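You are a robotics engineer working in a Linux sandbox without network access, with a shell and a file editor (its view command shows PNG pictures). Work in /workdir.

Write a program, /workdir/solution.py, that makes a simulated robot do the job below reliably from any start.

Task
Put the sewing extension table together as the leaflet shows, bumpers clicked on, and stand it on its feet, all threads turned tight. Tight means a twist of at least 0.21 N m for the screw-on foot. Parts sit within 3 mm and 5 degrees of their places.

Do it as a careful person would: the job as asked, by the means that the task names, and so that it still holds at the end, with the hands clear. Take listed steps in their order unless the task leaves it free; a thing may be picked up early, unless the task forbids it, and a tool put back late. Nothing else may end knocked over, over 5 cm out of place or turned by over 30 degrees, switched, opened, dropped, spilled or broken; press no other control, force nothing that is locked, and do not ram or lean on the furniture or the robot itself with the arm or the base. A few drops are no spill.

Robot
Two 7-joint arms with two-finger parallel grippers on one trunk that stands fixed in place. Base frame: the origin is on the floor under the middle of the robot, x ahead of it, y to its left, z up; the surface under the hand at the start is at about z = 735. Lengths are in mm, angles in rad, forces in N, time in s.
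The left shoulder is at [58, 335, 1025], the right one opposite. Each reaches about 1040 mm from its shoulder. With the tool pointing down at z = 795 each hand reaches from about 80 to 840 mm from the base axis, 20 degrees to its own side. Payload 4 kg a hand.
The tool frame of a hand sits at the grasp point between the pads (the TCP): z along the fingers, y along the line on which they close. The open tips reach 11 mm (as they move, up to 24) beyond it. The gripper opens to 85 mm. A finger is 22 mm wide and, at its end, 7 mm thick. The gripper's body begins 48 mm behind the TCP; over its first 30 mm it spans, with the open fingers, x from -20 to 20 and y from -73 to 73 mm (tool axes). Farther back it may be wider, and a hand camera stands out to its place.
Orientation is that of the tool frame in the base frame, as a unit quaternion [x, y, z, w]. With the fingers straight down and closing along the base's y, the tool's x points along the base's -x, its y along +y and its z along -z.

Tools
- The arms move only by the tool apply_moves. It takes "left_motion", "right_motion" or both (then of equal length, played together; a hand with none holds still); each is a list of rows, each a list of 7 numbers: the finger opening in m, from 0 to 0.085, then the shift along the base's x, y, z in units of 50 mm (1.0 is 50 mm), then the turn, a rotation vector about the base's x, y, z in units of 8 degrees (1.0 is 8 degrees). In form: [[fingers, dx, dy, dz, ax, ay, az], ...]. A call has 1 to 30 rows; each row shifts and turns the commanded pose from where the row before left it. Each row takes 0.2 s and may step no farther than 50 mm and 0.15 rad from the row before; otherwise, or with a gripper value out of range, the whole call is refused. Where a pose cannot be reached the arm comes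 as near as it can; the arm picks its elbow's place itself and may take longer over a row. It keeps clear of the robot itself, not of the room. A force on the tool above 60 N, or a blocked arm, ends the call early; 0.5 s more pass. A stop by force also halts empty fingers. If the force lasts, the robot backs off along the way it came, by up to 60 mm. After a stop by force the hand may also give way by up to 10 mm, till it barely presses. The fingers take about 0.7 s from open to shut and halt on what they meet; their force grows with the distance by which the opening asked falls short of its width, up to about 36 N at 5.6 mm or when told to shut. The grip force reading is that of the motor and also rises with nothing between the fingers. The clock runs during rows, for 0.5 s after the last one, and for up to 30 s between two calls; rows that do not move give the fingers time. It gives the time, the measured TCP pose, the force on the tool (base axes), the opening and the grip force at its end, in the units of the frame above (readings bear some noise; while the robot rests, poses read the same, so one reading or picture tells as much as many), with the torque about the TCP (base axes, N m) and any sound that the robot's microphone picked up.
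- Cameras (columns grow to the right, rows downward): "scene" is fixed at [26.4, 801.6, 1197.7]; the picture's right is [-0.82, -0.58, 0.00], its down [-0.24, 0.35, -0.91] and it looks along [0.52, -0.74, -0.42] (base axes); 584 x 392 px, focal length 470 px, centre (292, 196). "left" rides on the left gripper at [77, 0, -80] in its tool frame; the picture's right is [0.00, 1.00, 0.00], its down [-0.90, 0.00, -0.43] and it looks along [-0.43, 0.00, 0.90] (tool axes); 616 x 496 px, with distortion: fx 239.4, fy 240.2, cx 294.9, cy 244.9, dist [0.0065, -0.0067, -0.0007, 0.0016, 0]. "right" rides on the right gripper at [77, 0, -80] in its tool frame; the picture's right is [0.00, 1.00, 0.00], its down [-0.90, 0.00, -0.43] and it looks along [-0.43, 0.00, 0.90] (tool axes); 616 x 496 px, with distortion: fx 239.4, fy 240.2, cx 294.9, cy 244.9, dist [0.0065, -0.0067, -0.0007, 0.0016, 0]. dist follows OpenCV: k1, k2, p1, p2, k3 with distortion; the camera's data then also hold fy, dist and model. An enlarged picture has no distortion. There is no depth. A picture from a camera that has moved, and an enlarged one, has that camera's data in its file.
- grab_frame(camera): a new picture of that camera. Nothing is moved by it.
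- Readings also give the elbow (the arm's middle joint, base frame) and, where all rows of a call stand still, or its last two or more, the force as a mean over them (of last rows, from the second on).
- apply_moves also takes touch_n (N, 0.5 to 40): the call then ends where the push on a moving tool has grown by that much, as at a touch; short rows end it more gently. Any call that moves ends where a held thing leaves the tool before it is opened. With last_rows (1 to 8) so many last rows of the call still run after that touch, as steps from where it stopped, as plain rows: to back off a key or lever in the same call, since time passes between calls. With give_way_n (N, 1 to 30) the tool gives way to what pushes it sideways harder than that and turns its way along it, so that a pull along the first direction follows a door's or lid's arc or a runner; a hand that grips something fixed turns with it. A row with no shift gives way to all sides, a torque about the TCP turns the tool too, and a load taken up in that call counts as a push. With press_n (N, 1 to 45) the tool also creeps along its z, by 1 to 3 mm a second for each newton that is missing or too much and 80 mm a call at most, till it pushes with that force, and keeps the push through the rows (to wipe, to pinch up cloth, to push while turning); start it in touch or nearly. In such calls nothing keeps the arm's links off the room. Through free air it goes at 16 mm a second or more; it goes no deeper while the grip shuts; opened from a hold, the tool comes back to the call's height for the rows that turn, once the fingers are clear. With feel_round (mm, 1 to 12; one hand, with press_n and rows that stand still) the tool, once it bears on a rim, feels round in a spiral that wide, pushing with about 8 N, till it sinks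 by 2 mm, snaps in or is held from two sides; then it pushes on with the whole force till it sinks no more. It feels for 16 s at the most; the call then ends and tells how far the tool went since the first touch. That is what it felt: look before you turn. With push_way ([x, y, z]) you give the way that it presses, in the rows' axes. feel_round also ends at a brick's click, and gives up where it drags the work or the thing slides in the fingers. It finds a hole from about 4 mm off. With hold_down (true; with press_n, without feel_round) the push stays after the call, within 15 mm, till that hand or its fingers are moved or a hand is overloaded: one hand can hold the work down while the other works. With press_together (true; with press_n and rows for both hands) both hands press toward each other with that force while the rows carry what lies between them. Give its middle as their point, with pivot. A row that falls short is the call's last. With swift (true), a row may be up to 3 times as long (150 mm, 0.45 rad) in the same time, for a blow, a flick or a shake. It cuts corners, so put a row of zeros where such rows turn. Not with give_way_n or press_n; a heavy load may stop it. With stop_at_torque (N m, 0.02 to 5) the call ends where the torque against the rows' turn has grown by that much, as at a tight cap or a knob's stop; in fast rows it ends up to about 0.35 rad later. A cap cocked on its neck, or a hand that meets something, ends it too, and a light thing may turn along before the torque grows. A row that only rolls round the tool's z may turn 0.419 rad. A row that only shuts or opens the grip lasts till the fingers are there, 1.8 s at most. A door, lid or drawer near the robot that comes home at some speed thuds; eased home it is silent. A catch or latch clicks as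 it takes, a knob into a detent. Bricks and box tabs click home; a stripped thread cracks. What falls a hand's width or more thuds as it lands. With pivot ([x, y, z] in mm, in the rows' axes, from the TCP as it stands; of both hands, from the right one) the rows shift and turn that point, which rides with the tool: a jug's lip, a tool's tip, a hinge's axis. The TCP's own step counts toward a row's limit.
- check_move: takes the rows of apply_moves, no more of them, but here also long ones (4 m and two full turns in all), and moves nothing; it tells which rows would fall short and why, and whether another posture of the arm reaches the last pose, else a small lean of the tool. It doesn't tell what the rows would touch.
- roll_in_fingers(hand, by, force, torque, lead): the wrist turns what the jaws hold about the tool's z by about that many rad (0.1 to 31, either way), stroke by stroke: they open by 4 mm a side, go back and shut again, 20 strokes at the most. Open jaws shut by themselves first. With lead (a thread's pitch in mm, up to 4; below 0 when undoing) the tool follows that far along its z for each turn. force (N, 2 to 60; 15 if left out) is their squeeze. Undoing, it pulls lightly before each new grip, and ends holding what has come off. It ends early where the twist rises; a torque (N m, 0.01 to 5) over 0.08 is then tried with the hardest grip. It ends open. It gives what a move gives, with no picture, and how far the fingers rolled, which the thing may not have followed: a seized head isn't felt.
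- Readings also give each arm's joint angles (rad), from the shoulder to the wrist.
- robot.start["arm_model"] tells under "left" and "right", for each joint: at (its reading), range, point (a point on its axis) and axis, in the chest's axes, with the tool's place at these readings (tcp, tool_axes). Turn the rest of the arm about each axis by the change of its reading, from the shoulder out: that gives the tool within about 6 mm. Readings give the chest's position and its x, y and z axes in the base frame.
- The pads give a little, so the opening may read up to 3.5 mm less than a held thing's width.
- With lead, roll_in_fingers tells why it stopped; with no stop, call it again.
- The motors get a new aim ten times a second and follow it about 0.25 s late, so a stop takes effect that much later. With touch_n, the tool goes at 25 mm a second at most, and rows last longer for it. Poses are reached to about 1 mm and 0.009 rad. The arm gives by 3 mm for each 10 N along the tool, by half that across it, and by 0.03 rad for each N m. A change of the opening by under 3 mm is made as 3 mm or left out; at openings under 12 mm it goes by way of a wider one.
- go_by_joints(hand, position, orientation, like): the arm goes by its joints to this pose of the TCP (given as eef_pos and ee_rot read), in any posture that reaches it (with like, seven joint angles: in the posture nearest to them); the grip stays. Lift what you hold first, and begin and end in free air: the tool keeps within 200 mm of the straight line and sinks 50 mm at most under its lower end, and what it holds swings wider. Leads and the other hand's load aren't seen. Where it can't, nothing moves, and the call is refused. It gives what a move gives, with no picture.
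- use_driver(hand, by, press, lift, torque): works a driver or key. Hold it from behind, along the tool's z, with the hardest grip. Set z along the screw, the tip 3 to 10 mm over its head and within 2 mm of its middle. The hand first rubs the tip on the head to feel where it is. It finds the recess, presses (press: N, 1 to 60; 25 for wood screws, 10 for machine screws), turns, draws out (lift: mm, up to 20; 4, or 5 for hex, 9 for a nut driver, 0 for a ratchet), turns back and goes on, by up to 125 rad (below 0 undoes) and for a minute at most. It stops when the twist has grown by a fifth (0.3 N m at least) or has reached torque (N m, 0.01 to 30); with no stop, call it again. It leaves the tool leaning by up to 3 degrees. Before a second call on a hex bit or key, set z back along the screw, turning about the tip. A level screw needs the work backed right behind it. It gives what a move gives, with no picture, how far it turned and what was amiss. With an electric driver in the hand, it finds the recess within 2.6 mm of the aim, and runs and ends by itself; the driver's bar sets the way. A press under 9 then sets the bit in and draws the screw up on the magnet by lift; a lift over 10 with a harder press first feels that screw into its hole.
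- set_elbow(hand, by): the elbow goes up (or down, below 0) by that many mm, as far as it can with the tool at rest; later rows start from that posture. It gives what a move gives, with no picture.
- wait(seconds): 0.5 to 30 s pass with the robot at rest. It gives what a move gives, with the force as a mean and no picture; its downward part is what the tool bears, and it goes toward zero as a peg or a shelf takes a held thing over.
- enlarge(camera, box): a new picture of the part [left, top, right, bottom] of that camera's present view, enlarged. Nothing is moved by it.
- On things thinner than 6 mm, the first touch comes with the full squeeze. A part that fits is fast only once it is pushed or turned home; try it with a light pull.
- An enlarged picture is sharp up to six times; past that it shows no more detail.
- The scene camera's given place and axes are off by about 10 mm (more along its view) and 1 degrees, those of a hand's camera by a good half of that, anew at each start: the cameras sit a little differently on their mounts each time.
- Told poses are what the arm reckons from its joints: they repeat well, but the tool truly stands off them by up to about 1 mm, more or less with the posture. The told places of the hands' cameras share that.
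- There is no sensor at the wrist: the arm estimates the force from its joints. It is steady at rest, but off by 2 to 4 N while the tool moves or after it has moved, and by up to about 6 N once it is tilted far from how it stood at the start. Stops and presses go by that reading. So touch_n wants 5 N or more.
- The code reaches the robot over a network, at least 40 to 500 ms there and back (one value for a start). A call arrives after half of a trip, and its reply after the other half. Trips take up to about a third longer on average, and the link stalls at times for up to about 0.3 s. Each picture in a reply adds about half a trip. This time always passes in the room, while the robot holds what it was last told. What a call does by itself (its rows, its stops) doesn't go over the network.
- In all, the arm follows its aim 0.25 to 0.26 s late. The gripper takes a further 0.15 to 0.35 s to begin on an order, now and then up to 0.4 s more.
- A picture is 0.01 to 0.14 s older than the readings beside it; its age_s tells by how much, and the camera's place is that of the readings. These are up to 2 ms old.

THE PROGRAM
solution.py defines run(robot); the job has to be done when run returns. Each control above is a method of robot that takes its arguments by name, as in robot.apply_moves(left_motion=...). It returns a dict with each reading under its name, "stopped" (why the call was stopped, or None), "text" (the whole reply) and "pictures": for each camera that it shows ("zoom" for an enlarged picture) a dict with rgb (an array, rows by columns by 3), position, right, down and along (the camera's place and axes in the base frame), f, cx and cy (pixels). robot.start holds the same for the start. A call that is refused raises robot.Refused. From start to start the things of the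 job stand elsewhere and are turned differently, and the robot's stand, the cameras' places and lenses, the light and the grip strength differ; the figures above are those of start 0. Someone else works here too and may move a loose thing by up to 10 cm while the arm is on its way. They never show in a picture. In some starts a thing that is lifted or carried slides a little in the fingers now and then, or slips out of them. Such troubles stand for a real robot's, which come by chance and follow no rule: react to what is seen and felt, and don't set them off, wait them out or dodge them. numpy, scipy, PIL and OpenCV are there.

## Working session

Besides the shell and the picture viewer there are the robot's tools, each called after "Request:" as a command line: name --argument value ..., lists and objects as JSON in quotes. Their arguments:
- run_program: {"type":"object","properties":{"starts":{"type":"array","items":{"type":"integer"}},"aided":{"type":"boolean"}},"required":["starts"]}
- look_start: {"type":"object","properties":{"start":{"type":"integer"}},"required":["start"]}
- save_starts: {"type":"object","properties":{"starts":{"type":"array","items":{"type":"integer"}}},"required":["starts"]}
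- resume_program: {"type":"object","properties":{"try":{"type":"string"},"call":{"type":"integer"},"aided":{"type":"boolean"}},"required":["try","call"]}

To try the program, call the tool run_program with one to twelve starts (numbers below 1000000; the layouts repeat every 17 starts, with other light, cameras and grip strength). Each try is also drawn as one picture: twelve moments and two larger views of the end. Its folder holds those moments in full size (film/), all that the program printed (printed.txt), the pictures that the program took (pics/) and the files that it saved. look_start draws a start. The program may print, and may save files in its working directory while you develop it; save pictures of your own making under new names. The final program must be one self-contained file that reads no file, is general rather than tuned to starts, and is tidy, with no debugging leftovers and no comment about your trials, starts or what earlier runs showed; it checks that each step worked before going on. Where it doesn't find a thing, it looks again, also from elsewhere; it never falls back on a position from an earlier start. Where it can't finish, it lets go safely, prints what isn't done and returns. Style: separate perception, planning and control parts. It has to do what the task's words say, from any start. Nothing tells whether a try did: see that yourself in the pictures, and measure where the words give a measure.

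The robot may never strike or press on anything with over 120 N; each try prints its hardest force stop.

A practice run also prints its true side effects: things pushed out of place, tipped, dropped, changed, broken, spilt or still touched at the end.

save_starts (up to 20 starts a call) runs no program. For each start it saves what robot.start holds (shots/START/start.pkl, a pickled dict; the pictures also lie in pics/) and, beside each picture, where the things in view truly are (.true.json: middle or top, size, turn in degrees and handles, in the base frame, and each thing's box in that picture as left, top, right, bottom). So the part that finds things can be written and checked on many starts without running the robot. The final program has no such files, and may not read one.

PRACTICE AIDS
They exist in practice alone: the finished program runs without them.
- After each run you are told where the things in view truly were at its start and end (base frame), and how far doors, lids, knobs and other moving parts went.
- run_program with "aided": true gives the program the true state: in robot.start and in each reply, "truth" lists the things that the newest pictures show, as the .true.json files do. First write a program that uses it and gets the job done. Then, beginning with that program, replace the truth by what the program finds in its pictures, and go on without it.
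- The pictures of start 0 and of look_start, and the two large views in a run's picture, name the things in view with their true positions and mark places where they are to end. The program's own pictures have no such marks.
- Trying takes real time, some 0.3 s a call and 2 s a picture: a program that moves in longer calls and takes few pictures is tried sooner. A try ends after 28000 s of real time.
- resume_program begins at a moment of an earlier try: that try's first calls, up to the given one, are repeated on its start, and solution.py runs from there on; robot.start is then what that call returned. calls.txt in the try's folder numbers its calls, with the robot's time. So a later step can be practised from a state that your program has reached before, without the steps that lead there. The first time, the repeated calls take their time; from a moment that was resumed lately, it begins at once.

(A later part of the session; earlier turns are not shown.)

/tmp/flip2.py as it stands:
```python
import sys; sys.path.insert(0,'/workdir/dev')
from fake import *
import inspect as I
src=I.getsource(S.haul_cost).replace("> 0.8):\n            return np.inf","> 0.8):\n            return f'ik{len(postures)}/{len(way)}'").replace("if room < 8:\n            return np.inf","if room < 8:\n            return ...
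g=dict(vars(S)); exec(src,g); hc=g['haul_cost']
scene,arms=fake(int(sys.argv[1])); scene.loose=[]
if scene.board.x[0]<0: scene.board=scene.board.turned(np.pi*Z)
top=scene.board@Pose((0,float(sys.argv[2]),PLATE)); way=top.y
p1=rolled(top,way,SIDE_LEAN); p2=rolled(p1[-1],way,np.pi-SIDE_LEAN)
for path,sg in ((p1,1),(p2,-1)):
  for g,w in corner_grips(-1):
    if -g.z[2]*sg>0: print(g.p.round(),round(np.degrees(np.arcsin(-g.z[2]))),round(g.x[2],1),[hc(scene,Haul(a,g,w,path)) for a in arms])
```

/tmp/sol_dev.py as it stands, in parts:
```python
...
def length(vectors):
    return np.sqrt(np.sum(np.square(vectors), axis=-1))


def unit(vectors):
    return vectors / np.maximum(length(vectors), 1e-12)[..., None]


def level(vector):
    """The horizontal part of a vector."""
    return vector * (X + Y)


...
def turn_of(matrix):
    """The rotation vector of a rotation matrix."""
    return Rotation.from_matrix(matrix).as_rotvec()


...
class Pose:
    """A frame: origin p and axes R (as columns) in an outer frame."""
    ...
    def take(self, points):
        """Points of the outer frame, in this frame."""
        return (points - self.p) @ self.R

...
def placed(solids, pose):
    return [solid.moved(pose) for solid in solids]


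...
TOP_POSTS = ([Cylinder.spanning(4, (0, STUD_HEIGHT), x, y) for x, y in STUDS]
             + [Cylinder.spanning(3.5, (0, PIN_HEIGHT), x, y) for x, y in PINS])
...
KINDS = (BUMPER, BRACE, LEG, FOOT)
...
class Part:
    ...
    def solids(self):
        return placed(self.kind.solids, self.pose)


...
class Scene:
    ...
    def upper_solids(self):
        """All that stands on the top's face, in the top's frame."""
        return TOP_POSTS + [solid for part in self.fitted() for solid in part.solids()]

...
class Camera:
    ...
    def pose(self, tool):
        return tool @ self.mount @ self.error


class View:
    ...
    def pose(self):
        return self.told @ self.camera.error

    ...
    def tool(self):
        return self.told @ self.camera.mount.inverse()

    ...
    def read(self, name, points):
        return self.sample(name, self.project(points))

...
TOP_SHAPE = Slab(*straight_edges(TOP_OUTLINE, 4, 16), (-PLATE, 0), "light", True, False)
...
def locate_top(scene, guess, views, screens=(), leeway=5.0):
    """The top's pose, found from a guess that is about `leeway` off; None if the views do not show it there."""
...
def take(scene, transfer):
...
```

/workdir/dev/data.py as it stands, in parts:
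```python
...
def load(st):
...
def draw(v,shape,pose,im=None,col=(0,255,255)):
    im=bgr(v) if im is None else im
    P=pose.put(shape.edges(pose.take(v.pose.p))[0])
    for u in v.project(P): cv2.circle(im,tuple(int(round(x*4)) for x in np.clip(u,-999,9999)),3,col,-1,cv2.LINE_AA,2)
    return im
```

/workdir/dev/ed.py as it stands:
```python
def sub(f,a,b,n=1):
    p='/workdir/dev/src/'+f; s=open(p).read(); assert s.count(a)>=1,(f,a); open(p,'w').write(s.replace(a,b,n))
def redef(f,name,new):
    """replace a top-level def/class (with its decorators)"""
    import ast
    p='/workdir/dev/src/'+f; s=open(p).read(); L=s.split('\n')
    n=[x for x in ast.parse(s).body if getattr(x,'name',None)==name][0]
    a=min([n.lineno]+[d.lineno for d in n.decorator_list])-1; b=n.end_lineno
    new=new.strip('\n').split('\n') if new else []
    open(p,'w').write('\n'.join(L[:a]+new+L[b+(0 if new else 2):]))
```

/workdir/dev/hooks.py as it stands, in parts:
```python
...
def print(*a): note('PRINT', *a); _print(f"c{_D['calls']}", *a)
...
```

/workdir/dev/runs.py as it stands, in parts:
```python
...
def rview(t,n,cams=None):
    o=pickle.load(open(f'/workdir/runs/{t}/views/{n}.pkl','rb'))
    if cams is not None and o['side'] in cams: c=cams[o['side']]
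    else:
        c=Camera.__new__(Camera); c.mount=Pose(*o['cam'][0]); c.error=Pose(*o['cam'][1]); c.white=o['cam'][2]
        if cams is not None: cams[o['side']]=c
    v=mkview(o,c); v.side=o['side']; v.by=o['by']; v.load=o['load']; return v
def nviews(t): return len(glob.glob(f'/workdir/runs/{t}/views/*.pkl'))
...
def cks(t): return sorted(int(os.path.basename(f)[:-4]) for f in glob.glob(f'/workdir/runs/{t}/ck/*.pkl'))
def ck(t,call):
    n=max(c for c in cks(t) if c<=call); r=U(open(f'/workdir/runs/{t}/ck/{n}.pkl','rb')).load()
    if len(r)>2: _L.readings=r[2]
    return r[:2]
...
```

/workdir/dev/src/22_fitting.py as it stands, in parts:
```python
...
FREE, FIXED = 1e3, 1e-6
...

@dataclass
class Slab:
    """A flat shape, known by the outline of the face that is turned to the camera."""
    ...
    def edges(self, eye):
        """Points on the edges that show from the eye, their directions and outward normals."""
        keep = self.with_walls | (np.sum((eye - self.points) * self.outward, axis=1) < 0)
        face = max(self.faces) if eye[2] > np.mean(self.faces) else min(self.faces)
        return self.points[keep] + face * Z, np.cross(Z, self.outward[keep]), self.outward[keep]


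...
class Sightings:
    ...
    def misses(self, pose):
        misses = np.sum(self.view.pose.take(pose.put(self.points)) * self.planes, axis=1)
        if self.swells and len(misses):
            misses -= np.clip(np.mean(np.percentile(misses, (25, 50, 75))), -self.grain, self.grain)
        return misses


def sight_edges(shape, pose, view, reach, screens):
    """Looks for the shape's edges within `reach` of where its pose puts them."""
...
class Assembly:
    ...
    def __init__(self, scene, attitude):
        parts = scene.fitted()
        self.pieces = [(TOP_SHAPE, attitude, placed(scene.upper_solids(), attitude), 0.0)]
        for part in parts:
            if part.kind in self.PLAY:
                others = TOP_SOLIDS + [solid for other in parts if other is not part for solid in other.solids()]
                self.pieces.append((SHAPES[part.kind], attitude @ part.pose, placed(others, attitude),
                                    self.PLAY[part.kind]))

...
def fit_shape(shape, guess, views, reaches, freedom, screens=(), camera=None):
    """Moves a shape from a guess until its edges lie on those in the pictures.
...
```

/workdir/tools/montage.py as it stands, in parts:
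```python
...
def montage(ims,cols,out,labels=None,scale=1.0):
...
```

```bash
cd /workdir && cat > /tmp/toptest.py <<'EOF'
import sys; sys.path.insert(0,'/workdir/dev')
from runs import *
import re
t=sys.argv[1]
log=open(f'/workdir/runs/{t}/log.txt').read().split('\n')
# map view number -> call
vc={}
for l in log:
    m=re.match(r'\s*\d+\s+[\d.]+ c(\d+) v(\d+)',l)
    if m: vc.setdefault(int(m[2])-1,int(m[1]))
last=[]
S.note=lambda *a: last.append(a)
for n in range(nviews(t)):
    if n not in vc: continue
    v=rview(t,n)
    if v.by not in ('sight_top','glance_at_top'): continue
    scene,arms=ck(t,vc[n]-1)
    scr=[s for p in scene.loose for s in p.solids()]
    if v.load: scr+=placed({k.name:k for k in KINDS}[v.load[0]].solids, v.tool@Pose(v.load[1],v.load[2]))
    t0=time.time(); last.clear()
    top=locate_top(scene,scene.top,[v],scr,5 if v.by=='sight_top' else .5)
    f=last[-1][1]
    print(n,v.side[0],v.by[:6],''.join('o' if s.filled else '.' for s in scene.seats),v.load and v.load[0],'OK ' if top else 'BAD',(f.pose.p-scene.top.p),f'{np.degrees(turn_of(f.pose.R)[2]):.2f} m{f.match:.2f} n{f.count} d{f.doubt:.2f} {time.time()-t0:.2f}s')
EOF
python3 /tmp/toptest.py 013_start0; python3 /tmp/toptest.py 013_start4
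```

```text
33 l sight_ ............ bumper OK  [0.63 0.16 0.87] -0.02 m1.00 n177 d0.16 0.03s
34 l glance ............ bumper OK  [ 0.36 -0.12  0.99] -0.06 m1.00 n67 d0.31 0.01s
35 l glance ............ bumper OK  [ 0.29 -0.01  0.84] -0.06 m1.00 n67 d0.30 0.01s
36 l glance ............ bumper OK  [0.36 0.01 1.03] -0.07 m1.00 n67 d0.30 0.01s
37 l glance ............ bumper OK  [ 0.26 -0.16  0.79] -0.04 m1.00 n66 d0.30 0.01s
39 l sight_ ............ bumper OK  [-0.13  0.18 -0.27] 0.06 m1.00 n177 d0.16 0.02s
40 l glance ............ bumper OK  [0.09 0.04 0.21] -0.01 m1.00 n64 d0.31 0.01s
41 l glance ............ bumper OK  [-0.09 -0.18  0.35] -0.04 m1.00 n63 d0.32 0.01s
42 l glance ............ bumper OK  [0.06 0.06 0.41] -0.02 m1.00 n63 d0.32 0.01s
43 l glance ............ bumper OK  [0.09 0.1  0.36] -0.04 m1.00 n65 d0.31 0.01s
45 l sight_ ............ None OK  [ 0.72 -0.11  0.17] 0.10 m1.00 n181 d0.15 0.02s
64 r sight_ .o.......... bumper OK  [-0.49 -0.39 -0.13] 0.14 m1.00 n181 d0.27 0.03s
65 r glance .o.......... bumper OK  [-0.37 -0.34 -0.09] 0.05 m1.00 n130 d0.27 0.03s
67 r sight_ .o.......... None OK  [-0.18  0.03 -0.05] 0.14 m0.98 n173 d0.29 0.03s
79 l sight_ oo.......... brace OK  [0.82 0.04 0.4 ] 0.10 m1.00 n185 d0.41 0.04s
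80 l glance oo.......... brace OK  [ 0.82 -0.03  0.43] 0.08 m1.00 n210 d0.24 0.03s
99 l sight_ oo.......... brace OK  [0.21 0.13 0.46] 0.22 m1.00 n185 d0.41 0.05s
100 l glance oo.......... brace OK  [0.34 0.14 0.39] 0.13 m1.00 n210 d0.24 0.03s
101 l glance oo.......... brace OK  [0.55 0.02 0.48] 0.13 m1.00 n211 d0.24 0.03s
102 l glance oo.......... brace OK  [ 0.2  -0.07  0.56] 0.15 m0.99 n206 d0.24 0.03s
103 l glance oo.......... brace OK  [ 0.49 -0.02  0.38] 0.15 m0.99 n208 d0.24 0.03s
105 l sight_ oo.......... None OK  [0.48 0.13 0.5 ] 0.19 m1.00 n253 d0.27 0.05s
111 r sight_ oo.o........ brace OK  [-0.73 -1.09 -0.11] -0.07 m1.00 n173 d0.70 0.04s
112 r sight_ oo.o........ brace OK  [-1.03 -0.18  0.51] -0.03 m0.99 n223 d0.38 0.05s
113 r glance oo.o........ brace OK  [-1.08 -0.31  0.21] -0.01 m1.00 n199 d0.28 0.03s
114 r glance oo.o........ brace OK  [-1.   -0.51  0.07] -0.03 m1.00 n204 d0.27 0.03s
115 r glance oo.o........ brace OK  [-1.05 -0.6   0.11] -0.03 m1.00 n204 d0.27 0.03s
116 r glance oo.o........ brace OK  [-0.97 -0.49  0.09] -0.03 m1.00 n202 d0.28 0.03s
118 r sight_ oo.o........ None OK  [-1.31 -0.56  0.16] -0.11 m1.00 n241 d0.30 0.05s
124 l sight_ oooo........ leg OK  [ 1.14 -0.36  0.47] 0.07 m1.00 n162 d0.34 0.04s
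125 l glance oooo........ leg OK  [ 0.85 -0.02  0.47] 0.03 m1.00 n142 d0.38 0.03s
126 l glance oooo........ leg OK  [0.81 0.   0.42] 0.04 m1.00 n142 d0.38 0.03s
127 l glance oooo........ leg OK  [1.01 0.03 0.61] 0.04 m1.00 n144 d0.37 0.03s
129 l sight_ oooo........ None OK  [ 1.1  -0.14  0.4 ] 0.01 m0.99 n153 d0.36 0.04s
136 l sight_ oooo.o...... leg OK  [ 0.23 -0.11  0.25] -0.05 m0.98 n192 d0.25 0.05s
137 l glance oooo.o...... leg OK  [0.08 0.13 0.3 ] -0.03 m0.99 n164 d0.27 0.03s
139 l sight_ oooo.o...... None OK  [ 0.07 -0.05  0.32] -0.11 m0.97 n178 d0.27 0.04s
146 r sight_ oooooo...... leg OK  [-0.92  0.21  0.38] -0.01 m1.00 n185 d0.27 0.05s
147 r glance oooooo...... leg OK  [-0.77  0.17  0.16] -0.01 m1.00 n164 d0.24 0.04s
149 r sight_ oooooo...... None OK  [-0.79  0.23  0.35] -0.01 m0.99 n170 d0.26 0.05s
156 r sight_ oooooo.o.... leg OK  [-0.22 -0.38  0.36] 0.04 m0.99 n270 d0.23 0.07s
157 r glance oooooo.o.... leg OK  [-0.03 -0.26  0.32] 0.00 m0.97 n258 d0.21 0.05s
159 r sight_ oooooo.o.... None OK  [-0.34 -0.31  0.24] 0.02 m0.98 n268 d0.21 0.07s
166 l sight_ oooooooo.... foot BAD [ 2.32 -1.12  0.54] 0.03 m1.00 n165 d0.81 0.07s
167 l sight_ oooooooo.... foot OK  [ 1.43 -0.86  0.58] -0.20 m0.98 n262 d0.57 0.07s
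168 l sight_ oooooooo.... foot BAD [ 2.76 -1.38  0.53] 0.09 m1.00 n157 d0.83 0.07s
169 l sight_ oooooooo.... foot OK  [ 1.55 -0.9   0.67] -0.21 m0.97 n262 d0.57 0.07s
186 l sight_ oooooooo.... foot OK  [ 0.2  -0.79  0.31] 0.06 m0.99 n346 d0.35 0.09s
187 l glance oooooooo.... foot OK  [ 0.31 -0.55  0.55] 0.03 m0.98 n207 d0.42 0.05s
188 l glance oooooooo.... foot OK  [ 0.33 -0.49  0.54] 0.04 m0.98 n206 d0.42 0.06s
190 l sight_ oooooooo.... None OK  [ 0.46 -0.6   0.61] -0.01 m0.90 n253 d0.26 0.08s
197 l sight_ oooooooo.o.. foot OK  [ 0.78 -0.62  0.24] 0.01 m1.00 n158 d0.79 0.07s
198 l sight_ oooooooo.o.. foot OK  [-0.05 -0.23  0.22] -0.14 m0.98 n235 d0.58 0.07s
199 l sight_ oooooooo.o.. foot OK  [ 0.84 -0.43  0.23] 0.02 m1.00 n157 d0.79 0.07s
200 l sight_ oooooooo.o.. foot OK  [ 0.36 -0.56  0.26] -0.14 m0.98 n238 d0.58 0.07s
218 l sight_ oooooooo.o.. foot BAD [ 1.28 -0.89  0.32] 0.09 m1.00 n158 d0.80 0.07s
219 l sight_ oooooooo.o.. foot OK  [ 0.37 -0.62  0.37] -0.09 m0.97 n233 d0.59 0.07s
220 l sight_ oooooooo.o.. foot BAD [ 1.37 -0.97  0.34] 0.10 m1.00 n155 d0.80 0.07s
221 l sight_ oooooooo.o.. foot OK  [ 0.26 -1.    0.37] -0.11 m0.98 n234 d0.59 0.07s
239 l sight_ oooooooo.o.. foot BAD [ 1.18 -1.    0.29] 0.14 m1.00 n154 d0.80 0.07s
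240 l sight_ oooooooo.o.. foot OK  [ 0.78 -0.66  0.32] -0.02 m0.99 n233 d0.59 0.07s
33 r sight_ ............ bumper OK  [ 0.41 -0.28  0.21] 0.02 m1.00 n138 d0.29 0.02s
34 r glance ............ bumper OK  [ 0.49 -0.07  0.35] 0.02 m1.00 n89 d0.30 0.01s
36 r sight_ ............ None OK  [ 1.25 -0.16  0.11] 0.13 m0.98 n128 d0.30 0.02s
43 l sight_ o........... bumper OK  [-0.62  0.51  1.33] 0.00 m1.00 n186 d0.17 0.04s
44 l glance o........... bumper OK  [-0.29  0.18  1.04] -0.07 m1.00 n86 d0.36 0.02s
45 l glance o........... bumper OK  [-0.35  0.03  0.97] -0.05 m1.00 n89 d0.29 0.02s
47 l sight_ o........... bumper OK  [-0.33  0.32  0.42] 0.03 m1.00 n189 d0.17 0.04s
48 l glance o........... bumper OK  [-0.03 -0.1   0.24] -0.03 m1.00 n86 d0.30 0.02s
50 l sight_ o........... None OK  [ 0.42 -0.22  0.14] 0.01 m1.00 n182 d0.16 0.03s
69 l sight_ oo.......... brace OK  [-0.28  0.03  0.17] -0.04 m1.00 n176 d0.43 0.05s
70 l sight_ oo.......... brace BAD [ 0.05 -0.03  0.05] -0.01 m0.42 n74 d5.00 0.04s
71 l sight_ oo.......... brace BAD [ 0.07 -2.37  0.06] -0.03 m0.38 n78 d0.79 0.04s
89 l sight_ oo.......... brace OK  [-0.37  0.82  0.44] -0.04 m1.00 n176 d0.43 0.05s
90 l sight_ oo.......... brace OK  [-0.18  0.24  0.22] -0.16 m1.00 n204 d0.40 0.05s
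91 l glance oo.......... brace OK  [-0.34  0.17  0.24] -0.10 m1.00 n212 d0.24 0.03s
92 l glance oo.......... brace OK  [-0.44  0.08  0.29] -0.09 m1.00 n209 d0.24 0.03s
93 l glance oo.......... brace OK  [-0.32  0.09  0.31] -0.11 m1.00 n213 d0.24 0.03s
94 l glance oo.......... brace OK  [-0.13  0.12  0.14] -0.10 m1.00 n212 d0.24 0.03s
112 l sight_ oo.......... brace OK  [-0.12  0.34  0.34] -0.07 m1.00 n176 d0.43 0.05s
113 l sight_ oo.......... brace OK  [-0.05  0.33  0.38] -0.07 m1.00 n205 d0.40 0.04s
114 l glance oo.......... brace OK  [-0.18  0.16  0.47] -0.03 m1.00 n213 d0.24 0.03s
115 l glance oo.......... brace OK  [-0.29  0.19  0.41] -0.04 m1.00 n207 d0.24 0.03s
116 l glance oo.......... brace OK  [-0.21  0.11  0.51] -0.03 m1.00 n209 d0.24 0.03s
117 l glance oo.......... brace OK  [-0.21  0.13  0.46] -0.02 m1.00 n210 d0.24 0.03s
136 l sight_ oo.......... brace OK  [-0.15  0.22  0.29] -0.03 m1.00 n176 d0.43 0.04s
137 l sight_ oo.......... brace OK  [-0.38  0.2   0.26] -0.04 m1.00 n205 d0.40 0.05s
138 l glance oo.......... brace OK  [-0.11 -0.05  0.48] -0.02 m1.00 n209 d0.24 0.03s
139 l glance oo.......... brace OK  [-0.17  0.13  0.48] -0.03 m1.00 n211 d0.24 0.03s
140 l glance oo.......... brace OK  [-0.16  0.01  0.38] -0.03 m1.00 n208 d0.24 0.03s
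141 l glance oo.......... brace OK  [-0.22  0.2   0.44] -0.04 m1.00 n209 d0.24 0.03s
160 l sight_ oo.......... brace OK  [ 0.06  0.18 -0.07] -0.08 m1.00 n176 d0.42 0.04s
161 l sight_ oo.......... brace OK  [-0.21  0.01 -0.21] -0.10 m1.00 n205 d0.40 0.05s
162 l glance oo.......... brace OK  [-0.22  0.07 -0.13] -0.05 m1.00 n207 d0.24 0.03s
163 l glance oo.......... brace OK  [-0.17  0.17 -0.25] -0.05 m1.00 n211 d0.24 0.04s
164 l glance oo.......... brace OK  [-0.24  0.21 -0.12] -0.04 m1.00 n210 d0.24 0.03s
165 l glance oo.......... brace OK  [-0.34 -0.03 -0.2 ] -0.06 m1.00 n208 d0.24 0.03s
184 l sight_ oo.......... brace OK  [-0.44  0.17  0.64] -0.03 m1.00 n176 d0.44 0.04s
185 l sight_ oo.......... brace OK  [-0.33  0.35  0.57] -0.08 m1.00 n205 d0.41 0.05s
186 l glance oo.......... brace OK  [-0.1   0.19  0.69] -0.04 m1.00 n207 d0.24 0.03s
187 l glance oo.......... brace OK  [-0.17  0.3   0.91] -0.04 m1.00 n208 d0.24 0.03s
188 l glance oo.......... brace OK  [-0.29  0.13  0.63] -0.05 m1.00 n210 d0.24 0.03s
189 l glance oo.......... brace OK  [-0.31  0.32  0.7 ] -0.03 m1.00 n208 d0.24 0.04s
208 l sight_ oo.......... brace OK  [-0.4   0.    0.16] -0.09 m1.00 n176 d0.42 0.05s
```

```bash
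cd /workdir && python3 - <<'EOF'
import sys; sys.path.insert(0,'/workdir/dev')
from runs import *
ims=[]
for t,n,c in (('013_start0',166,410),('013_start0',167,410),('013_start4',69,175),('013_start4',70,182),('013_start4',71,182),('013_start0',187,480)):
    v=rview(t,n); scene,arms=ck(t,c)
    im=draw(v,TOP_SHAPE,scene.top); ims.append(im)
montage(ims,3,'/workdir/view/v.png',None,0.85)
EOF
sed -n 60,72p runs/013_start4/log.txt | cut -c1-200
```

```text
  292  349.3 c171 v67 examine P[493.73 299.41 748.08] z[-0.  0.  1.] yaw 177.86 moved [-0.5   0.03  0.27]
  297  357.6 c175 v68 taken [-0.13 -0.25  0.68] 21.90
  298  357.6 c176 v69 in hand <[-0.95 -0.17 21.18] tilt [-0.    0.32] m0.99 c16.2 n125 d1.93>
  300  359.6 c177 v69 CHECKPOINT xx..........
  304  364.0 c179 v70 top <[491.87 123.92 749.75] tilt [-0.  0.] m0.87 c16.7 n78 d0.59>
  304  364.0 c179 v70 PRINT Trying again: the top has moved.
  306  367.8 c181 v70 CHECKPOINT xx..........
  308  368.9 c183 v71 top <[ 484.59 -296.88  749.75] tilt [ 0. -0.] m0.00 c0.0 n0 d1000.00>
  311  372.1 c186 v72 top <[491.92 120.79 749.8 ] tilt [-0.  0.] m0.67 c11.2 n78 d0.81>
  311  372.1 c186 v72 top <[491.35  94.04 749.66] tilt [-0.  0.] m1.00 c25.3 n127 d0.43>
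  311  372.1 c186 v72 PRINT Trying again: the top has moved.
  314  376.4 c188 v72 CHECKPOINT xx..........
  323  385.9 c190 v72   stopped apply_moves stopped in row 13 (left hand): the force on the tool changed by as much as was asked; the commanded pose now l
```

View /workdir/view/v.png

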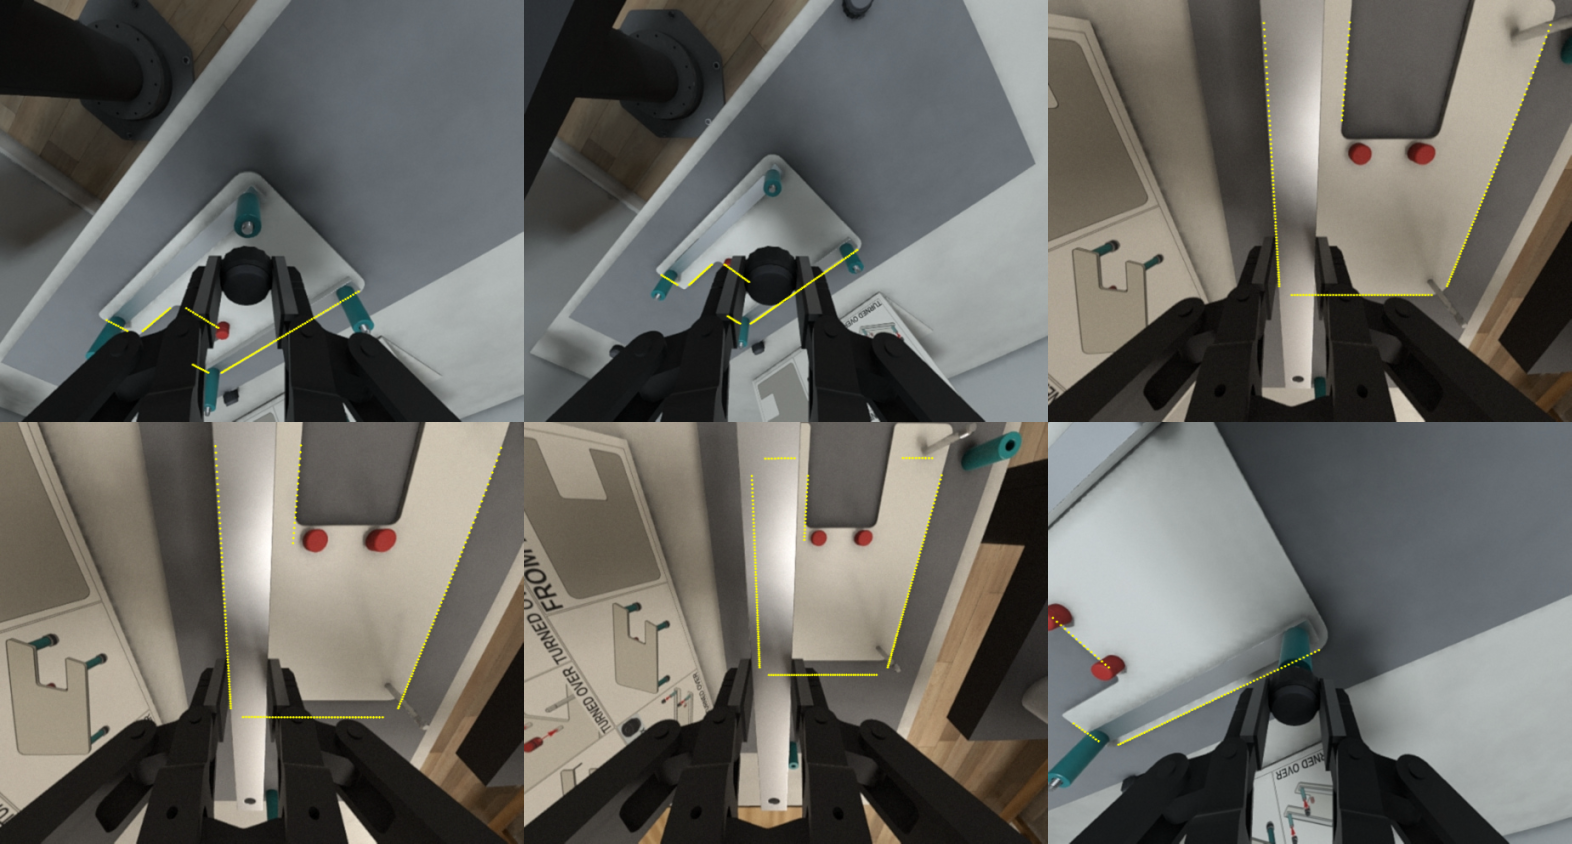

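```bash
cd /workdir && python3 - <<'EOF'
import sys; sys.path.insert(0,'dev')
from ed import *
sub('22_fitting.py','''@dataclass
class Turned:''','''class Walls(Slab):
    """The walls of a flat shape that show so narrowly that each passes for one edge."""

    def edges(self, eye):
        shown = np.ptp(self.faces) * np.sum(unit(eye - self.points) * self.outward, axis=1)
        keep = (0 < shown) & (shown < 2.5)
        return self.points[keep] + np.mean(self.faces) * Z, np.cross(Z, self.outward[keep]), self.outward[keep]


@dataclass
class Turned:''')
sub('22_fitting.py','''        self.pieces = [(TOP_SHAPE, attitude, placed(scene.upper_solids(), attitude), 0.0)]
''','''        upper = placed(scene.upper_solids(), attitude)
        self.pieces = [(TOP_SHAPE, attitude, upper, 0.0), (Walls(**vars(TOP_SHAPE)), attitude, upper, 0.5)]
''')
EOF
cat > /tmp/wallbias.py <<'EOF'
import sys; sys.path.insert(0,'/workdir/dev')
from runs import *
import re
for t in sys.argv[1:]:
  log=open(f'/workdir/runs/{t}/log.txt').read().split('\n')
  vc={}
  for l in log:
    m=re.match(r'\s*\d+\s+[\d.]+ c(\d+) v(\d+)',l)
    if m: vc.setdefault(int(m[2])-1,int(m[1]))
  R=[]
  scene,arms=ck(t,cks(t)[0])
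  W=Walls(**vars(TOP_SHAPE))
  for n in range(12,28):
    v=rview(t,n)
    f=fit_shape(TOP_SHAPE,scene.top,[v],(3,2,1),(.5,.5,.5,FIXED,FIXED,.002),placed(TOP_POSTS,scene.top))
    s=sight_edges(W,f.pose,v,3,placed(TOP_POSTS,f.pose))
    if s and len(s.points):
        eye=f.pose.take(v.pose.p)
        # sign: make positive = outward
        i=[np.argmin(length(level(TOP_SHAPE.points-p))) for p in s.points]; out=TOP_SHAPE.outward[i]
        sg=np.sign(np.sum((s.planes@v.pose.R.T@f.pose.R)*out,axis=1))
        shown=5.5*np.sum(unit(eye-s.points)*out,axis=1)
        R+=list(zip(shown,-s.misses(f.pose)*sg))
  R=np.array(R)
  print(t,[ (round(a,1),np.percentile(R[(R[:,0]>a)&(R[:,0]<a+.5),1],(15,50,85)).round(2).tolist()) for a in np.arange(0,2.5,.5) if ((R[:,0]>a)&(R[:,0]<a+.5)).any()])
EOF
python3 /tmp/wallbias.py 013_start0 013_start4 013_start9 013_start13; python3 /tmp/toptest.py 013_start0 | tail -32
```

```text
013_start0 [(np.float64(0.0), [-3.0, 3.2, 4.27]), (np.float64(0.5), [-2.17, 2.43, 4.2]), (np.float64(1.0), [-5.49, 5.44, 5.75]), (np.float64(1.5), [-3.4, -3.05, 4.28]), (np.float64(2.0), [-2.47, -0.22, 0.42])]
013_start4 [(np.float64(0.0), [-3.55, -0.81, -0.59]), (np.float64(0.5), [-0.88, 0.73, 3.12]), (np.float64(1.0), [0.31, 0.4, 0.55]), (np.float64(1.5), [-4.72, -1.51, 0.84]), (np.float64(2.0), [-2.38, -0.65, 0.61])]
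013_start9 [(np.float64(0.0), [-1.3, 0.45, 1.39]), (np.float64(0.5), [-1.74, -0.49, 0.49]), (np.float64(1.0), [-4.04, 0.8, 3.77]), (np.float64(1.5), [-5.26, -4.73, -1.42]), (np.float64(2.0), [-7.78, -1.34, -1.04])]
013_start13 [(np.float64(0.0), [-3.28, 0.22, 4.91]), (np.float64(0.5), [0.14, 1.77, 3.33]), (np.float64(1.0), [-5.83, -4.88, -1.84]), (np.float64(1.5), [-5.75, 0.01, 1.54]), (np.float64(2.0), [-6.6, 2.32, 3.02])]
124 l sight_ oooo........ leg OK  [ 1.16 -0.36  0.46] 0.08 m1.00 n177 d0.34 0.06s
125 l glance oooo........ leg OK  [ 0.87 -0.02  0.46] 0.04 m1.00 n149 d0.38 0.04s
126 l glance oooo........ leg OK  [0.83 0.01 0.4 ] 0.05 m1.00 n149 d0.38 0.04s
127 l glance oooo........ leg OK  [1.03 0.03 0.6 ] 0.04 m1.00 n151 d0.37 0.04s
129 l sight_ oooo........ None OK  [ 1.12 -0.13  0.38] 0.02 m0.99 n163 d0.36 0.05s
136 l sight_ oooo.o...... leg OK  [ 0.23 -0.11  0.25] -0.05 m0.98 n192 d0.25 0.06s
137 l glance oooo.o...... leg OK  [0.08 0.13 0.3 ] -0.03 m0.99 n164 d0.27 0.04s
139 l sight_ oooo.o...... None OK  [ 0.07 -0.05  0.32] -0.11 m0.97 n178 d0.27 0.06s
146 r sight_ oooooo...... leg OK  [-0.93  0.24  0.41] -0.01 m1.00 n219 d0.26 0.07s
147 r glance oooooo...... leg OK  [-0.77  0.2   0.19] -0.01 m0.93 n184 d0.23 0.05s
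149 r sight_ oooooo...... None OK  [-0.8   0.27  0.39] -0.01 m0.98 n200 d0.25 0.07s
156 r sight_ oooooo.o.... leg OK  [-0.22 -0.36  0.36] 0.04 m0.99 n286 d0.23 0.09s
157 r glance oooooo.o.... leg OK  [-0.03 -0.25  0.33] 0.00 m0.97 n274 d0.20 0.06s
159 r sight_ oooooo.o.... None OK  [-0.34 -0.29  0.24] 0.02 m0.98 n284 d0.21 0.09s
166 l sight_ oooooooo.... foot OK  [ 1.41 -0.35  1.08] -0.01 m1.00 n268 d0.47 0.09s
167 l sight_ oooooooo.... foot OK  [ 1.2  -0.41  0.75] -0.12 m0.98 n380 d0.46 0.10s
168 l sight_ oooooooo.... foot OK  [ 1.72 -0.65  1.11] 0.01 m1.00 n263 d0.47 0.09s
169 l sight_ oooooooo.... foot OK  [ 1.29 -0.39  0.86] -0.13 m0.98 n379 d0.46 0.10s
186 l sight_ oooooooo.... foot OK  [ 0.2  -0.59  0.37] 0.06 m0.99 n414 d0.28 0.11s
187 l glance oooooooo.... foot OK  [ 0.33 -0.59  0.53] 0.05 m0.99 n263 d0.34 0.07s
188 l glance oooooooo.... foot OK  [ 0.34 -0.46  0.55] 0.06 m0.99 n263 d0.34 0.07s
190 l sight_ oooooooo.... None OK  [ 0.47 -0.6   0.6 ] -0.01 m0.91 n265 d0.26 0.10s
197 l sight_ oooooooo.o.. foot OK  [ 0.29 -0.05  0.56] 0.01 m1.00 n266 d0.46 0.09s
198 l sight_ oooooooo.o.. foot OK  [-0.18  0.16  0.31] -0.08 m0.99 n350 d0.46 0.09s
199 l sight_ oooooooo.o.. foot OK  [0.35 0.07 0.54] 0.01 m1.00 n265 d0.46 0.10s
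200 l sight_ oooooooo.o.. foot OK  [ 0.25 -0.15  0.35] -0.09 m0.99 n354 d0.46 0.09s
218 l sight_ oooooooo.o.. foot OK  [ 0.66 -0.41  0.7 ] 0.06 m1.00 n264 d0.46 0.09s
219 l sight_ oooooooo.o.. foot OK  [ 0.21 -0.15  0.5 ] -0.03 m0.99 n349 d0.47 0.09s
220 l sight_ oooooooo.o.. foot OK  [ 0.68 -0.44  0.76] 0.06 m1.00 n263 d0.46 0.10s
221 l sight_ oooooooo.o.. foot OK  [ 0.09 -0.53  0.51] -0.04 m0.99 n351 d0.46 0.09s
239 l sight_ oooooooo.o.. foot OK  [ 0.55 -0.43  0.68] 0.11 m1.00 n261 d0.47 0.10s
240 l sight_ oooooooo.o.. foot OK  [ 0.64 -0.24  0.43] 0.04 m0.99 n349 d0.47 0.09s
```

```bash
cd /workdir && sed -i 's/v=rview(t,n)$/v=rview(t,n,{a.side:a.camera for a in arms})/; s/(round(a,1),/(float(a),/' /tmp/wallbias.py && python3 /tmp/wallbias.py 013_start0 013_start4 013_start9 013_start13;  python3 /tmp/toptest.py 013_start9 | grep -E "oooooooo|BAD"; python3 /tmp/toptest.py 013_start13 | grep -E "oooooooo|BAD"
```

```text
013_start0 [(0.0, [-0.33, -0.18, 0.0]), (0.5, [-0.47, -0.16, 0.0]), (1.0, [-1.02, -0.32, -0.2]), (1.5, [-1.22, -0.84, -0.69]), (2.0, [-1.37, -1.26, -0.84])]
013_start4 [(0.0, [-0.3, -0.2, -0.1]), (0.5, [-0.93, -0.41, -0.22]), (1.0, [-1.0, -0.77, -0.66]), (1.5, [-1.28, -1.05, -0.69]), (2.0, [-1.34, -1.19, -1.06])]
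013_start9 [(0.0, [-0.16, -0.09, 0.03]), (0.5, [-0.15, -0.07, 0.09]), (1.0, [-0.62, -0.45, -0.29]), (1.5, [-0.9, -0.74, -0.54]), (2.0, [-1.07, -0.97, -0.86])]
013_start13 [(0.0, [-0.34, -0.18, -0.06]), (0.5, [-0.51, -0.38, -0.27]), (1.0, [-0.97, -0.73, -0.01]), (1.5, [-1.16, -0.9, -0.55]), (2.0, [-1.41, -1.28, -1.05])]
209 l sight_ oooooooo.... foot OK  [-0.09  0.9   1.67] 0.08 m1.00 n384 d0.29 0.11s
210 l glance oooooooo.... foot OK  [0.08 0.51 1.43] 0.08 m0.99 n273 d0.33 0.08s
211 l glance oooooooo.... foot OK  [-0.19  0.57  1.41] 0.10 m0.99 n275 d0.32 0.07s
213 l sight_ oooooooo.... None OK  [-0.98 -0.12  1.36] -0.09 m0.92 n296 d0.27 0.10s
220 l sight_ oooooooo.o.. foot OK  [ 0.2  -0.31  0.52] -0.06 m0.99 n339 d0.24 0.10s
221 l glance oooooooo.o.. foot OK  [ 0.21 -0.24  0.49] -0.01 m0.95 n288 d0.21 0.07s
223 l sight_ oooooooo.o.. None OK  [0.16 0.67 0.4 ] 0.10 m0.91 n292 d0.35 0.10s
230 r sight_ oooooooo.o.o foot OK  [ 0.01 -1.35 -0.99] -0.12 m1.00 n266 d0.36 0.10s
231 r sight_ oooooooo.o.o foot OK  [-0.3  -1.16 -0.88] -0.11 m1.00 n475 d0.33 0.12s
232 r glance oooooooo.o.o foot OK  [ 0.   -0.7  -0.26] -0.05 m0.93 n175 d0.45 0.06s
233 r glance oooooooo.o.o foot OK  [-0.05 -0.76 -0.87] -0.05 m1.00 n219 d0.37 0.07s
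252 r sight_ oooooooo.o.o foot OK  [ 0.18 -1.07 -0.74] -0.09 m1.00 n263 d0.36 0.10s
253 r glance oooooooo.o.o foot OK  [ 0.23 -0.48 -0.37] -0.05 m1.00 n215 d0.34 0.07s
254 r glance oooooooo.o.o foot OK  [ 0.17 -0.58 -0.44] -0.04 m1.00 n221 d0.34 0.07s
255 r glance oooooooo.o.o foot OK  [ 0.14 -0.49 -0.54] -0.06 m1.00 n227 d0.34 0.07s
256 r glance oooooooo.o.o foot OK  [ 0.18 -0.57 -0.37] -0.05 m1.00 n225 d0.34 0.07s
258 r sight_ oooooooo.o.o None OK  [ 0.46 -0.22 -0.88] -0.36 m0.89 n247 d0.24 0.09s
265 r sight_ oooooooooo.o foot OK  [ 0.57 -0.29  0.45] -0.18 m0.94 n221 d0.52 0.10s
266 r sight_ oooooooooo.o foot OK  [0.13 0.25 0.4 ] -0.08 m0.96 n269 d0.50 0.10s
267 r sight_ oooooooooo.o foot OK  [0.76 0.06 0.46] -0.17 m0.94 n217 d0.53 0.09s
268 r sight_ oooooooooo.o foot OK  [0.28 0.63 0.59] -0.09 m0.96 n268 d0.50 0.10s
286 r sight_ oooooooooo.o foot OK  [ 0.56 -0.7   0.12] -0.29 m0.99 n230 d0.51 0.10s
287 r sight_ oooooooooo.o foot OK  [ 0.35 -0.29  0.08] -0.17 m1.00 n286 d0.49 0.10s
288 r sight_ oooooooooo.o foot OK  [ 0.57 -0.52  0.02] -0.26 m0.99 n230 d0.51 0.09s
289 r sight_ oooooooooo.o foot OK  [ 0.25 -0.36  0.08] -0.14 m0.99 n285 d0.50 0.10s
210 l sight_ oooooooo.... foot OK  [ 0.15 -1.72  0.69] -0.17 m0.93 n264 d0.50 0.10s
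211 l sight_ oooooooo.... foot OK  [-0.25 -1.47  0.53] -0.14 m0.99 n298 d0.52 0.10s
212 l sight_ oooooooo.... foot OK  [ 0.19 -1.72  0.72] -0.18 m0.92 n258 d0.57 0.09s
213 l sight_ oooooooo.... foot OK  [-0.08 -1.97  0.57] -0.13 m0.98 n296 d0.56 0.10s
230 l sight_ oooooooo.... foot OK  [ 0.33 -1.19  0.74] -0.03 m0.92 n260 d0.51 0.10s
231 l sight_ oooooooo.... foot OK  [ 0.16 -1.39  0.34] 0.00 m0.98 n295 d0.56 0.10s
232 l sight_ oooooooo.... foot OK  [ 0.49 -1.77  0.54] -0.08 m0.93 n254 d0.57 0.09s
233 l sight_ oooooooo.... foot OK  [ 0.07 -1.61  0.43] -0.03 m0.98 n297 d0.56 0.10s
250 l sight_ oooooooo.... foot OK  [ 0.62 -0.94  0.59] -0.13 m0.93 n260 d0.47 0.10s
251 l sight_ oooooooo.... foot OK  [ 0.39 -0.84  0.34] -0.05 m0.99 n296 d0.50 0.10s
```

```bash
cd /workdir && python3 - <<'EOF'
import sys; sys.path.insert(0,'dev')
from ed import *
redef('22_fitting.py','Walls','''class NearEdges(Slab):
    """The edges of a flat shape's face that have their wall in view, but only just."""

    def edges(self, eye):
        wall = np.ptp(self.faces) * np.sum(unit(eye - self.points) * self.outward, axis=1)
        return self.on_face(eye, (0 < wall) & (wall < 2.5))
''')
sub('22_fitting.py','''        keep = self.with_walls | (np.sum((eye - self.points) * self.outward, axis=1) < 0)
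        face =''','''        return self.on_face(eye, self.with_walls | (np.sum((eye - self.points) * self.outward, axis=1) < 0))

    def on_face(self, eye, keep):
        face =''')
sub('22_fitting.py','(Walls(**vars(TOP_SHAPE)), attitude, upper, 0.5)','(NearEdges(**vars(TOP_SHAPE)), attitude, upper, 0.3)')
EOF
for s in 0 9 13; do python3 /tmp/toptest.py 013_start$s | grep -E "oooooooo|BAD" | head -16; done
```

```text
166 l sight_ oooooooo.... foot OK  [0.88 0.15 1.32] -0.02 m1.00 n267 d0.43 0.09s
167 l sight_ oooooooo.... foot OK  [ 0.96 -0.07  0.9 ] -0.08 m0.98 n378 d0.44 0.09s
168 l sight_ oooooooo.... foot OK  [ 1.18 -0.16  1.32] -0.00 m1.00 n262 d0.44 0.09s
169 l sight_ oooooooo.... foot OK  [ 1.04 -0.05  1.02] -0.09 m0.98 n380 d0.45 0.09s
186 l sight_ oooooooo.... foot OK  [ 0.18 -0.41  0.42] 0.04 m0.99 n410 d0.25 0.10s
187 l glance oooooooo.... foot OK  [ 0.28 -0.45  0.6 ] 0.04 m0.99 n263 d0.31 0.07s
188 l glance oooooooo.... foot OK  [ 0.28 -0.29  0.63] 0.05 m0.99 n263 d0.31 0.07s
190 l sight_ oooooooo.... None OK  [ 0.46 -0.6   0.61] -0.01 m0.91 n264 d0.26 0.09s
197 l sight_ oooooooo.o.. foot OK  [-0.16  0.45  0.83] 0.02 m1.00 n265 d0.41 0.09s
198 l sight_ oooooooo.o.. foot OK  [-0.38  0.49  0.46] -0.04 m0.99 n351 d0.43 0.09s
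199 l sight_ oooooooo.o.. foot OK  [-0.11  0.56  0.82] 0.02 m1.00 n264 d0.41 0.09s
200 l sight_ oooooooo.o.. foot OK  [0.05 0.2  0.5 ] -0.05 m0.99 n353 d0.43 0.09s
218 l sight_ oooooooo.o.. foot OK  [0.16 0.08 0.98] 0.06 m1.00 n262 d0.41 0.09s
219 l sight_ oooooooo.o.. foot OK  [-0.02  0.19  0.66] 0.02 m0.98 n348 d0.44 0.09s
220 l sight_ oooooooo.o.. foot OK  [0.19 0.05 1.05] 0.07 m1.00 n262 d0.41 0.09s
221 l sight_ oooooooo.o.. foot OK  [-0.13 -0.17  0.67] -0.00 m0.99 n351 d0.44 0.09s
209 l sight_ oooooooo.... foot OK  [-0.09  1.05  1.7 ] 0.08 m0.98 n379 d0.26 0.11s
210 l glance oooooooo.... foot OK  [0.05 0.64 1.46] 0.05 m0.99 n272 d0.31 0.07s
211 l glance oooooooo.... foot OK  [-0.23  0.69  1.44] 0.07 m0.99 n273 d0.31 0.07s
213 l sight_ oooooooo.... None OK  [-0.99 -0.12  1.36] -0.11 m0.92 n294 d0.27 0.09s
220 l sight_ oooooooo.o.. foot OK  [ 0.21 -0.32  0.51] -0.05 m0.99 n339 d0.23 0.10s
221 l glance oooooooo.o.. foot OK  [ 0.22 -0.25  0.48] -0.01 m1.00 n301 d0.21 0.07s
223 l sight_ oooooooo.o.. None OK  [0.15 0.65 0.38] 0.08 m0.91 n293 d0.32 0.10s
230 r sight_ oooooooo.o.o foot OK  [-0.16 -1.3  -0.87] -0.06 m1.00 n266 d0.33 0.09s
231 r sight_ oooooooo.o.o foot OK  [-0.41 -1.17 -0.81] -0.10 m1.00 n474 d0.31 0.11s
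232 r glance oooooooo.o.o foot OK  [-0.21 -0.82 -0.62] -0.03 m1.00 n214 d0.33 0.07s
233 r glance oooooooo.o.o foot OK  [-0.2  -0.75 -0.84] -0.04 m1.00 n220 d0.33 0.07s
252 r sight_ oooooooo.o.o foot OK  [ 0.   -1.02 -0.62] -0.03 m1.00 n263 d0.33 0.09s
253 r glance oooooooo.o.o foot OK  [ 0.09 -0.43 -0.29] -0.02 m1.00 n215 d0.31 0.07s
254 r glance oooooooo.o.o foot OK  [ 0.03 -0.53 -0.35] -0.01 m1.00 n222 d0.32 0.07s
255 r glance oooooooo.o.o foot OK  [ 0.   -0.44 -0.46] -0.03 m1.00 n227 d0.31 0.07s
256 r glance oooooooo.o.o foot OK  [ 0.03 -0.51 -0.27] -0.02 m1.00 n225 d0.32 0.07s
210 l sight_ oooooooo.... foot OK  [-0.24 -1.4   0.84] -0.12 m0.93 n264 d0.44 0.09s
211 l sight_ oooooooo.... foot OK  [-0.47 -1.31  0.64] -0.15 m0.98 n296 d0.50 0.09s
212 l sight_ oooooooo.... foot OK  [-0.2  -1.35  0.89] -0.13 m0.93 n260 d0.53 0.09s
213 l sight_ oooooooo.... foot OK  [-0.32 -1.63  0.78] -0.16 m0.97 n293 d0.51 0.09s
230 l sight_ oooooooo.... foot OK  [-0.05 -0.89  0.88] 0.01 m0.92 n262 d0.45 0.09s
231 l sight_ oooooooo.... foot OK  [-0.06 -1.08  0.56] -0.01 m0.98 n296 d0.49 0.09s
232 l sight_ oooooooo.... foot OK  [ 0.08 -1.36  0.73] -0.01 m0.93 n260 d0.52 0.09s
233 l sight_ oooooooo.... foot OK  [-0.16 -1.41  0.57] -0.05 m0.98 n296 d0.54 0.09s
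250 l sight_ oooooooo.... foot OK  [ 0.21 -0.66  0.7 ] -0.07 m0.94 n260 d0.43 0.09s
251 l sight_ oooooooo.... foot OK  [ 0.17 -0.7   0.44] -0.06 m0.98 n294 d0.49 0.08s
```

```bash
cd /workdir && python3 /tmp/flip2.py 2 -40; python3 /tmp/flip2.py 2 0 | head -22
```

```text
[-125.  -97.   35.] 30 -0.9 ['ik0/18', 'room3/18 30 484 -2 105 148']
[-125.  -97.   35.] 30 0.9 ['ik0/18', 'ik0/18']
[125. -97.  35.] 30 -0.9 ['ik0/18', 'room3/18 30 556 -2 98 148']
[125. -97.  35.] 30 0.9 ['ik0/18', 'ik13/18']
[-125.  -94.   71.] 50 -0.6 ['ik0/18', 'ik2/18']
[-125.  -94.   71.] 50 0.6 ['ik0/18', 'ik2/18']
[-125.  -92.   73.] 60 -0.5 ['ik0/18', 'ik2/18']
[-125.  -92.   73.] 60 0.5 ['ik0/18', 'ik2/18']
[-125.  -90.   73.] 68 -0.4 ['room1/18 30 -64 30 148 148', 'ik2/18']
[-125.  -90.   73.] 68 0.4 ['room1/18 30 -64 30 148 148', 'ik2/18']
[-125.  -88.   74.] 76 -0.2 ['room1/18 30 -55 30 148 148', 'ik11/18']
[-125.  -88.   74.] 76 0.2 ['room1/18 30 -55 30 148 148', 'ik11/18']
[-125.  -86.   74.] 84 -0.1 ['room1/18 30 -24 30 148 148', 'ik10/18']
[-125.  -86.   74.] 84 0.1 ['room1/18 30 -24 30 148 148', 'ik10/18']
[125. -94.  71.] 50 -0.6 ['ik0/18', 'ik11/18']
[125. -94.  71.] 50 0.6 ['ik0/18', 'ik11/18']
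[125. -92.  73.] 60 -0.5 ['ik0/18', 'ik10/18']
[125. -92.  73.] 60 0.5 ['ik0/18', 'ik10/18']
[125. -90.  73.] 68 -0.4 ['ik0/18', 'ik10/18']
[125. -90.  73.] 68 0.4 ['ik0/18', 'ik10/18']
[125. -88.  74.] 76 -0.2 ['ik0/18', 'ik9/18']
[125. -88.  74.] 76 0.2 ['ik0/18', 'ik9/18']
[125. -86.  74.] 84 -0.1 ['ik0/18', 'ik9/18']
[125. -86.  74.] 84 0.1 ['ik0/18', 'ik9/18']
[-125.  -98.   31.] -26 -0.9 ['ik10/16', 'ik7/16']
[-125.  -98.   31.] -26 0.9 ['room14/16 28 556 -2 34 113', 'ik7/16']
[-125.  -98.   30.] -20 -0.9 ['ik10/16', 'ik7/16']
[-125.  -98.   30.] -20 0.9 ['room13/16 28 556 -3 25 117', 'ik7/16']
[-125.  -99.   31.] -14 -1.0 ['ik9/16', 'ik6/16']
[-125.  -99.   31.] -14 1.0 ['room13/16 28 556 -16 -2 121', 'ik6/16']
[125. -98.  31.] -26 -0.9 [np.float64(4.045535534584106), 'ik5/16']
[125. -98.  31.] -26 0.9 ['room14/16 28 556 -2 34 113', 'ik5/16']
[125. -98.  30.] -20 -0.9 [np.float64(6.4507307751426035), 'ik4/16']
[125. -98.  30.] -20 0.9 ['room13/16 28 556 -3 24 117', 'ik4/16']
[125. -99.  31.] -14 -1.0 ['room13/16 30 556 27 -2 121', 'ik4/16']
[125. -99.  31.] -14 1.0 ['room13/16 28 556 -16 -2 121', 'ik4/16']
[-125.  -97.   35.] 30 -0.9 ['ik0/18', 'room3/18 30 448 -2 148 148']
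[-125.  -97.   35.] 30 0.9 ['ik0/18', 'ik0/18']
[125. -97.  35.] 30 -0.9 ['ik0/18', 'room3/18 30 556 -2 91 148']
[125. -97.  35.] 30 0.9 ['ik0/18', 'ik12/18']
[-125.  -94.   71.] 50 -0.6 ['ik0/18', 'ik1/18']
[-125.  -94.   71.] 50 0.6 ['ik0/18', 'ik1/18']
[-125.  -92.   73.] 60 -0.5 ['room1/18 30 -74 30 148 148', 'ik2/18']
[-125.  -92.   73.] 60 0.5 ['room1/18 30 -74 30 148 148', 'ik2/18']
[-125.  -90.   73.] 68 -0.4 ['room1/18 30 -58 30 148 148', 'ik11/18']
[-125.  -90.   73.] 68 0.4 ['room1/18 30 -58 30 148 148', 'ik11/18']
[-125.  -88.   74.] 76 -0.2 ['room1/18 30 -30 30 148 148', 'ik10/18']
[-125.  -88.   74.] 76 0.2 ['room1/18 30 -30 30 148 148', 'ik10/18']
[-125.  -86.   74.] 84 -0.1 ['ik11/18', 'ik9/18']
[-125.  -86.   74.] 84 0.1 ['ik11/18', 'ik9/18']
[125. -94.  71.] 50 -0.6 ['ik0/18', 'ik10/18']
[125. -94.  71.] 50 0.6 ['ik0/18', 'ik10/18']
[125. -92.  73.] 60 -0.5 ['ik0/18', 'ik10/18']
[125. -92.  73.] 60 0.5 ['ik0/18', 'ik10/18']
[125. -90.  73.] 68 -0.4 ['ik0/18', 'ik9/18']
[125. -90.  73.] 68 0.4 ['ik0/18', 'ik9/18']
[125. -88.  74.] 76 -0.2 ['ik0/18', 'ik9/18']
[125. -88.  74.] 76 0.2 ['ik0/18', 'ik9/18']
```

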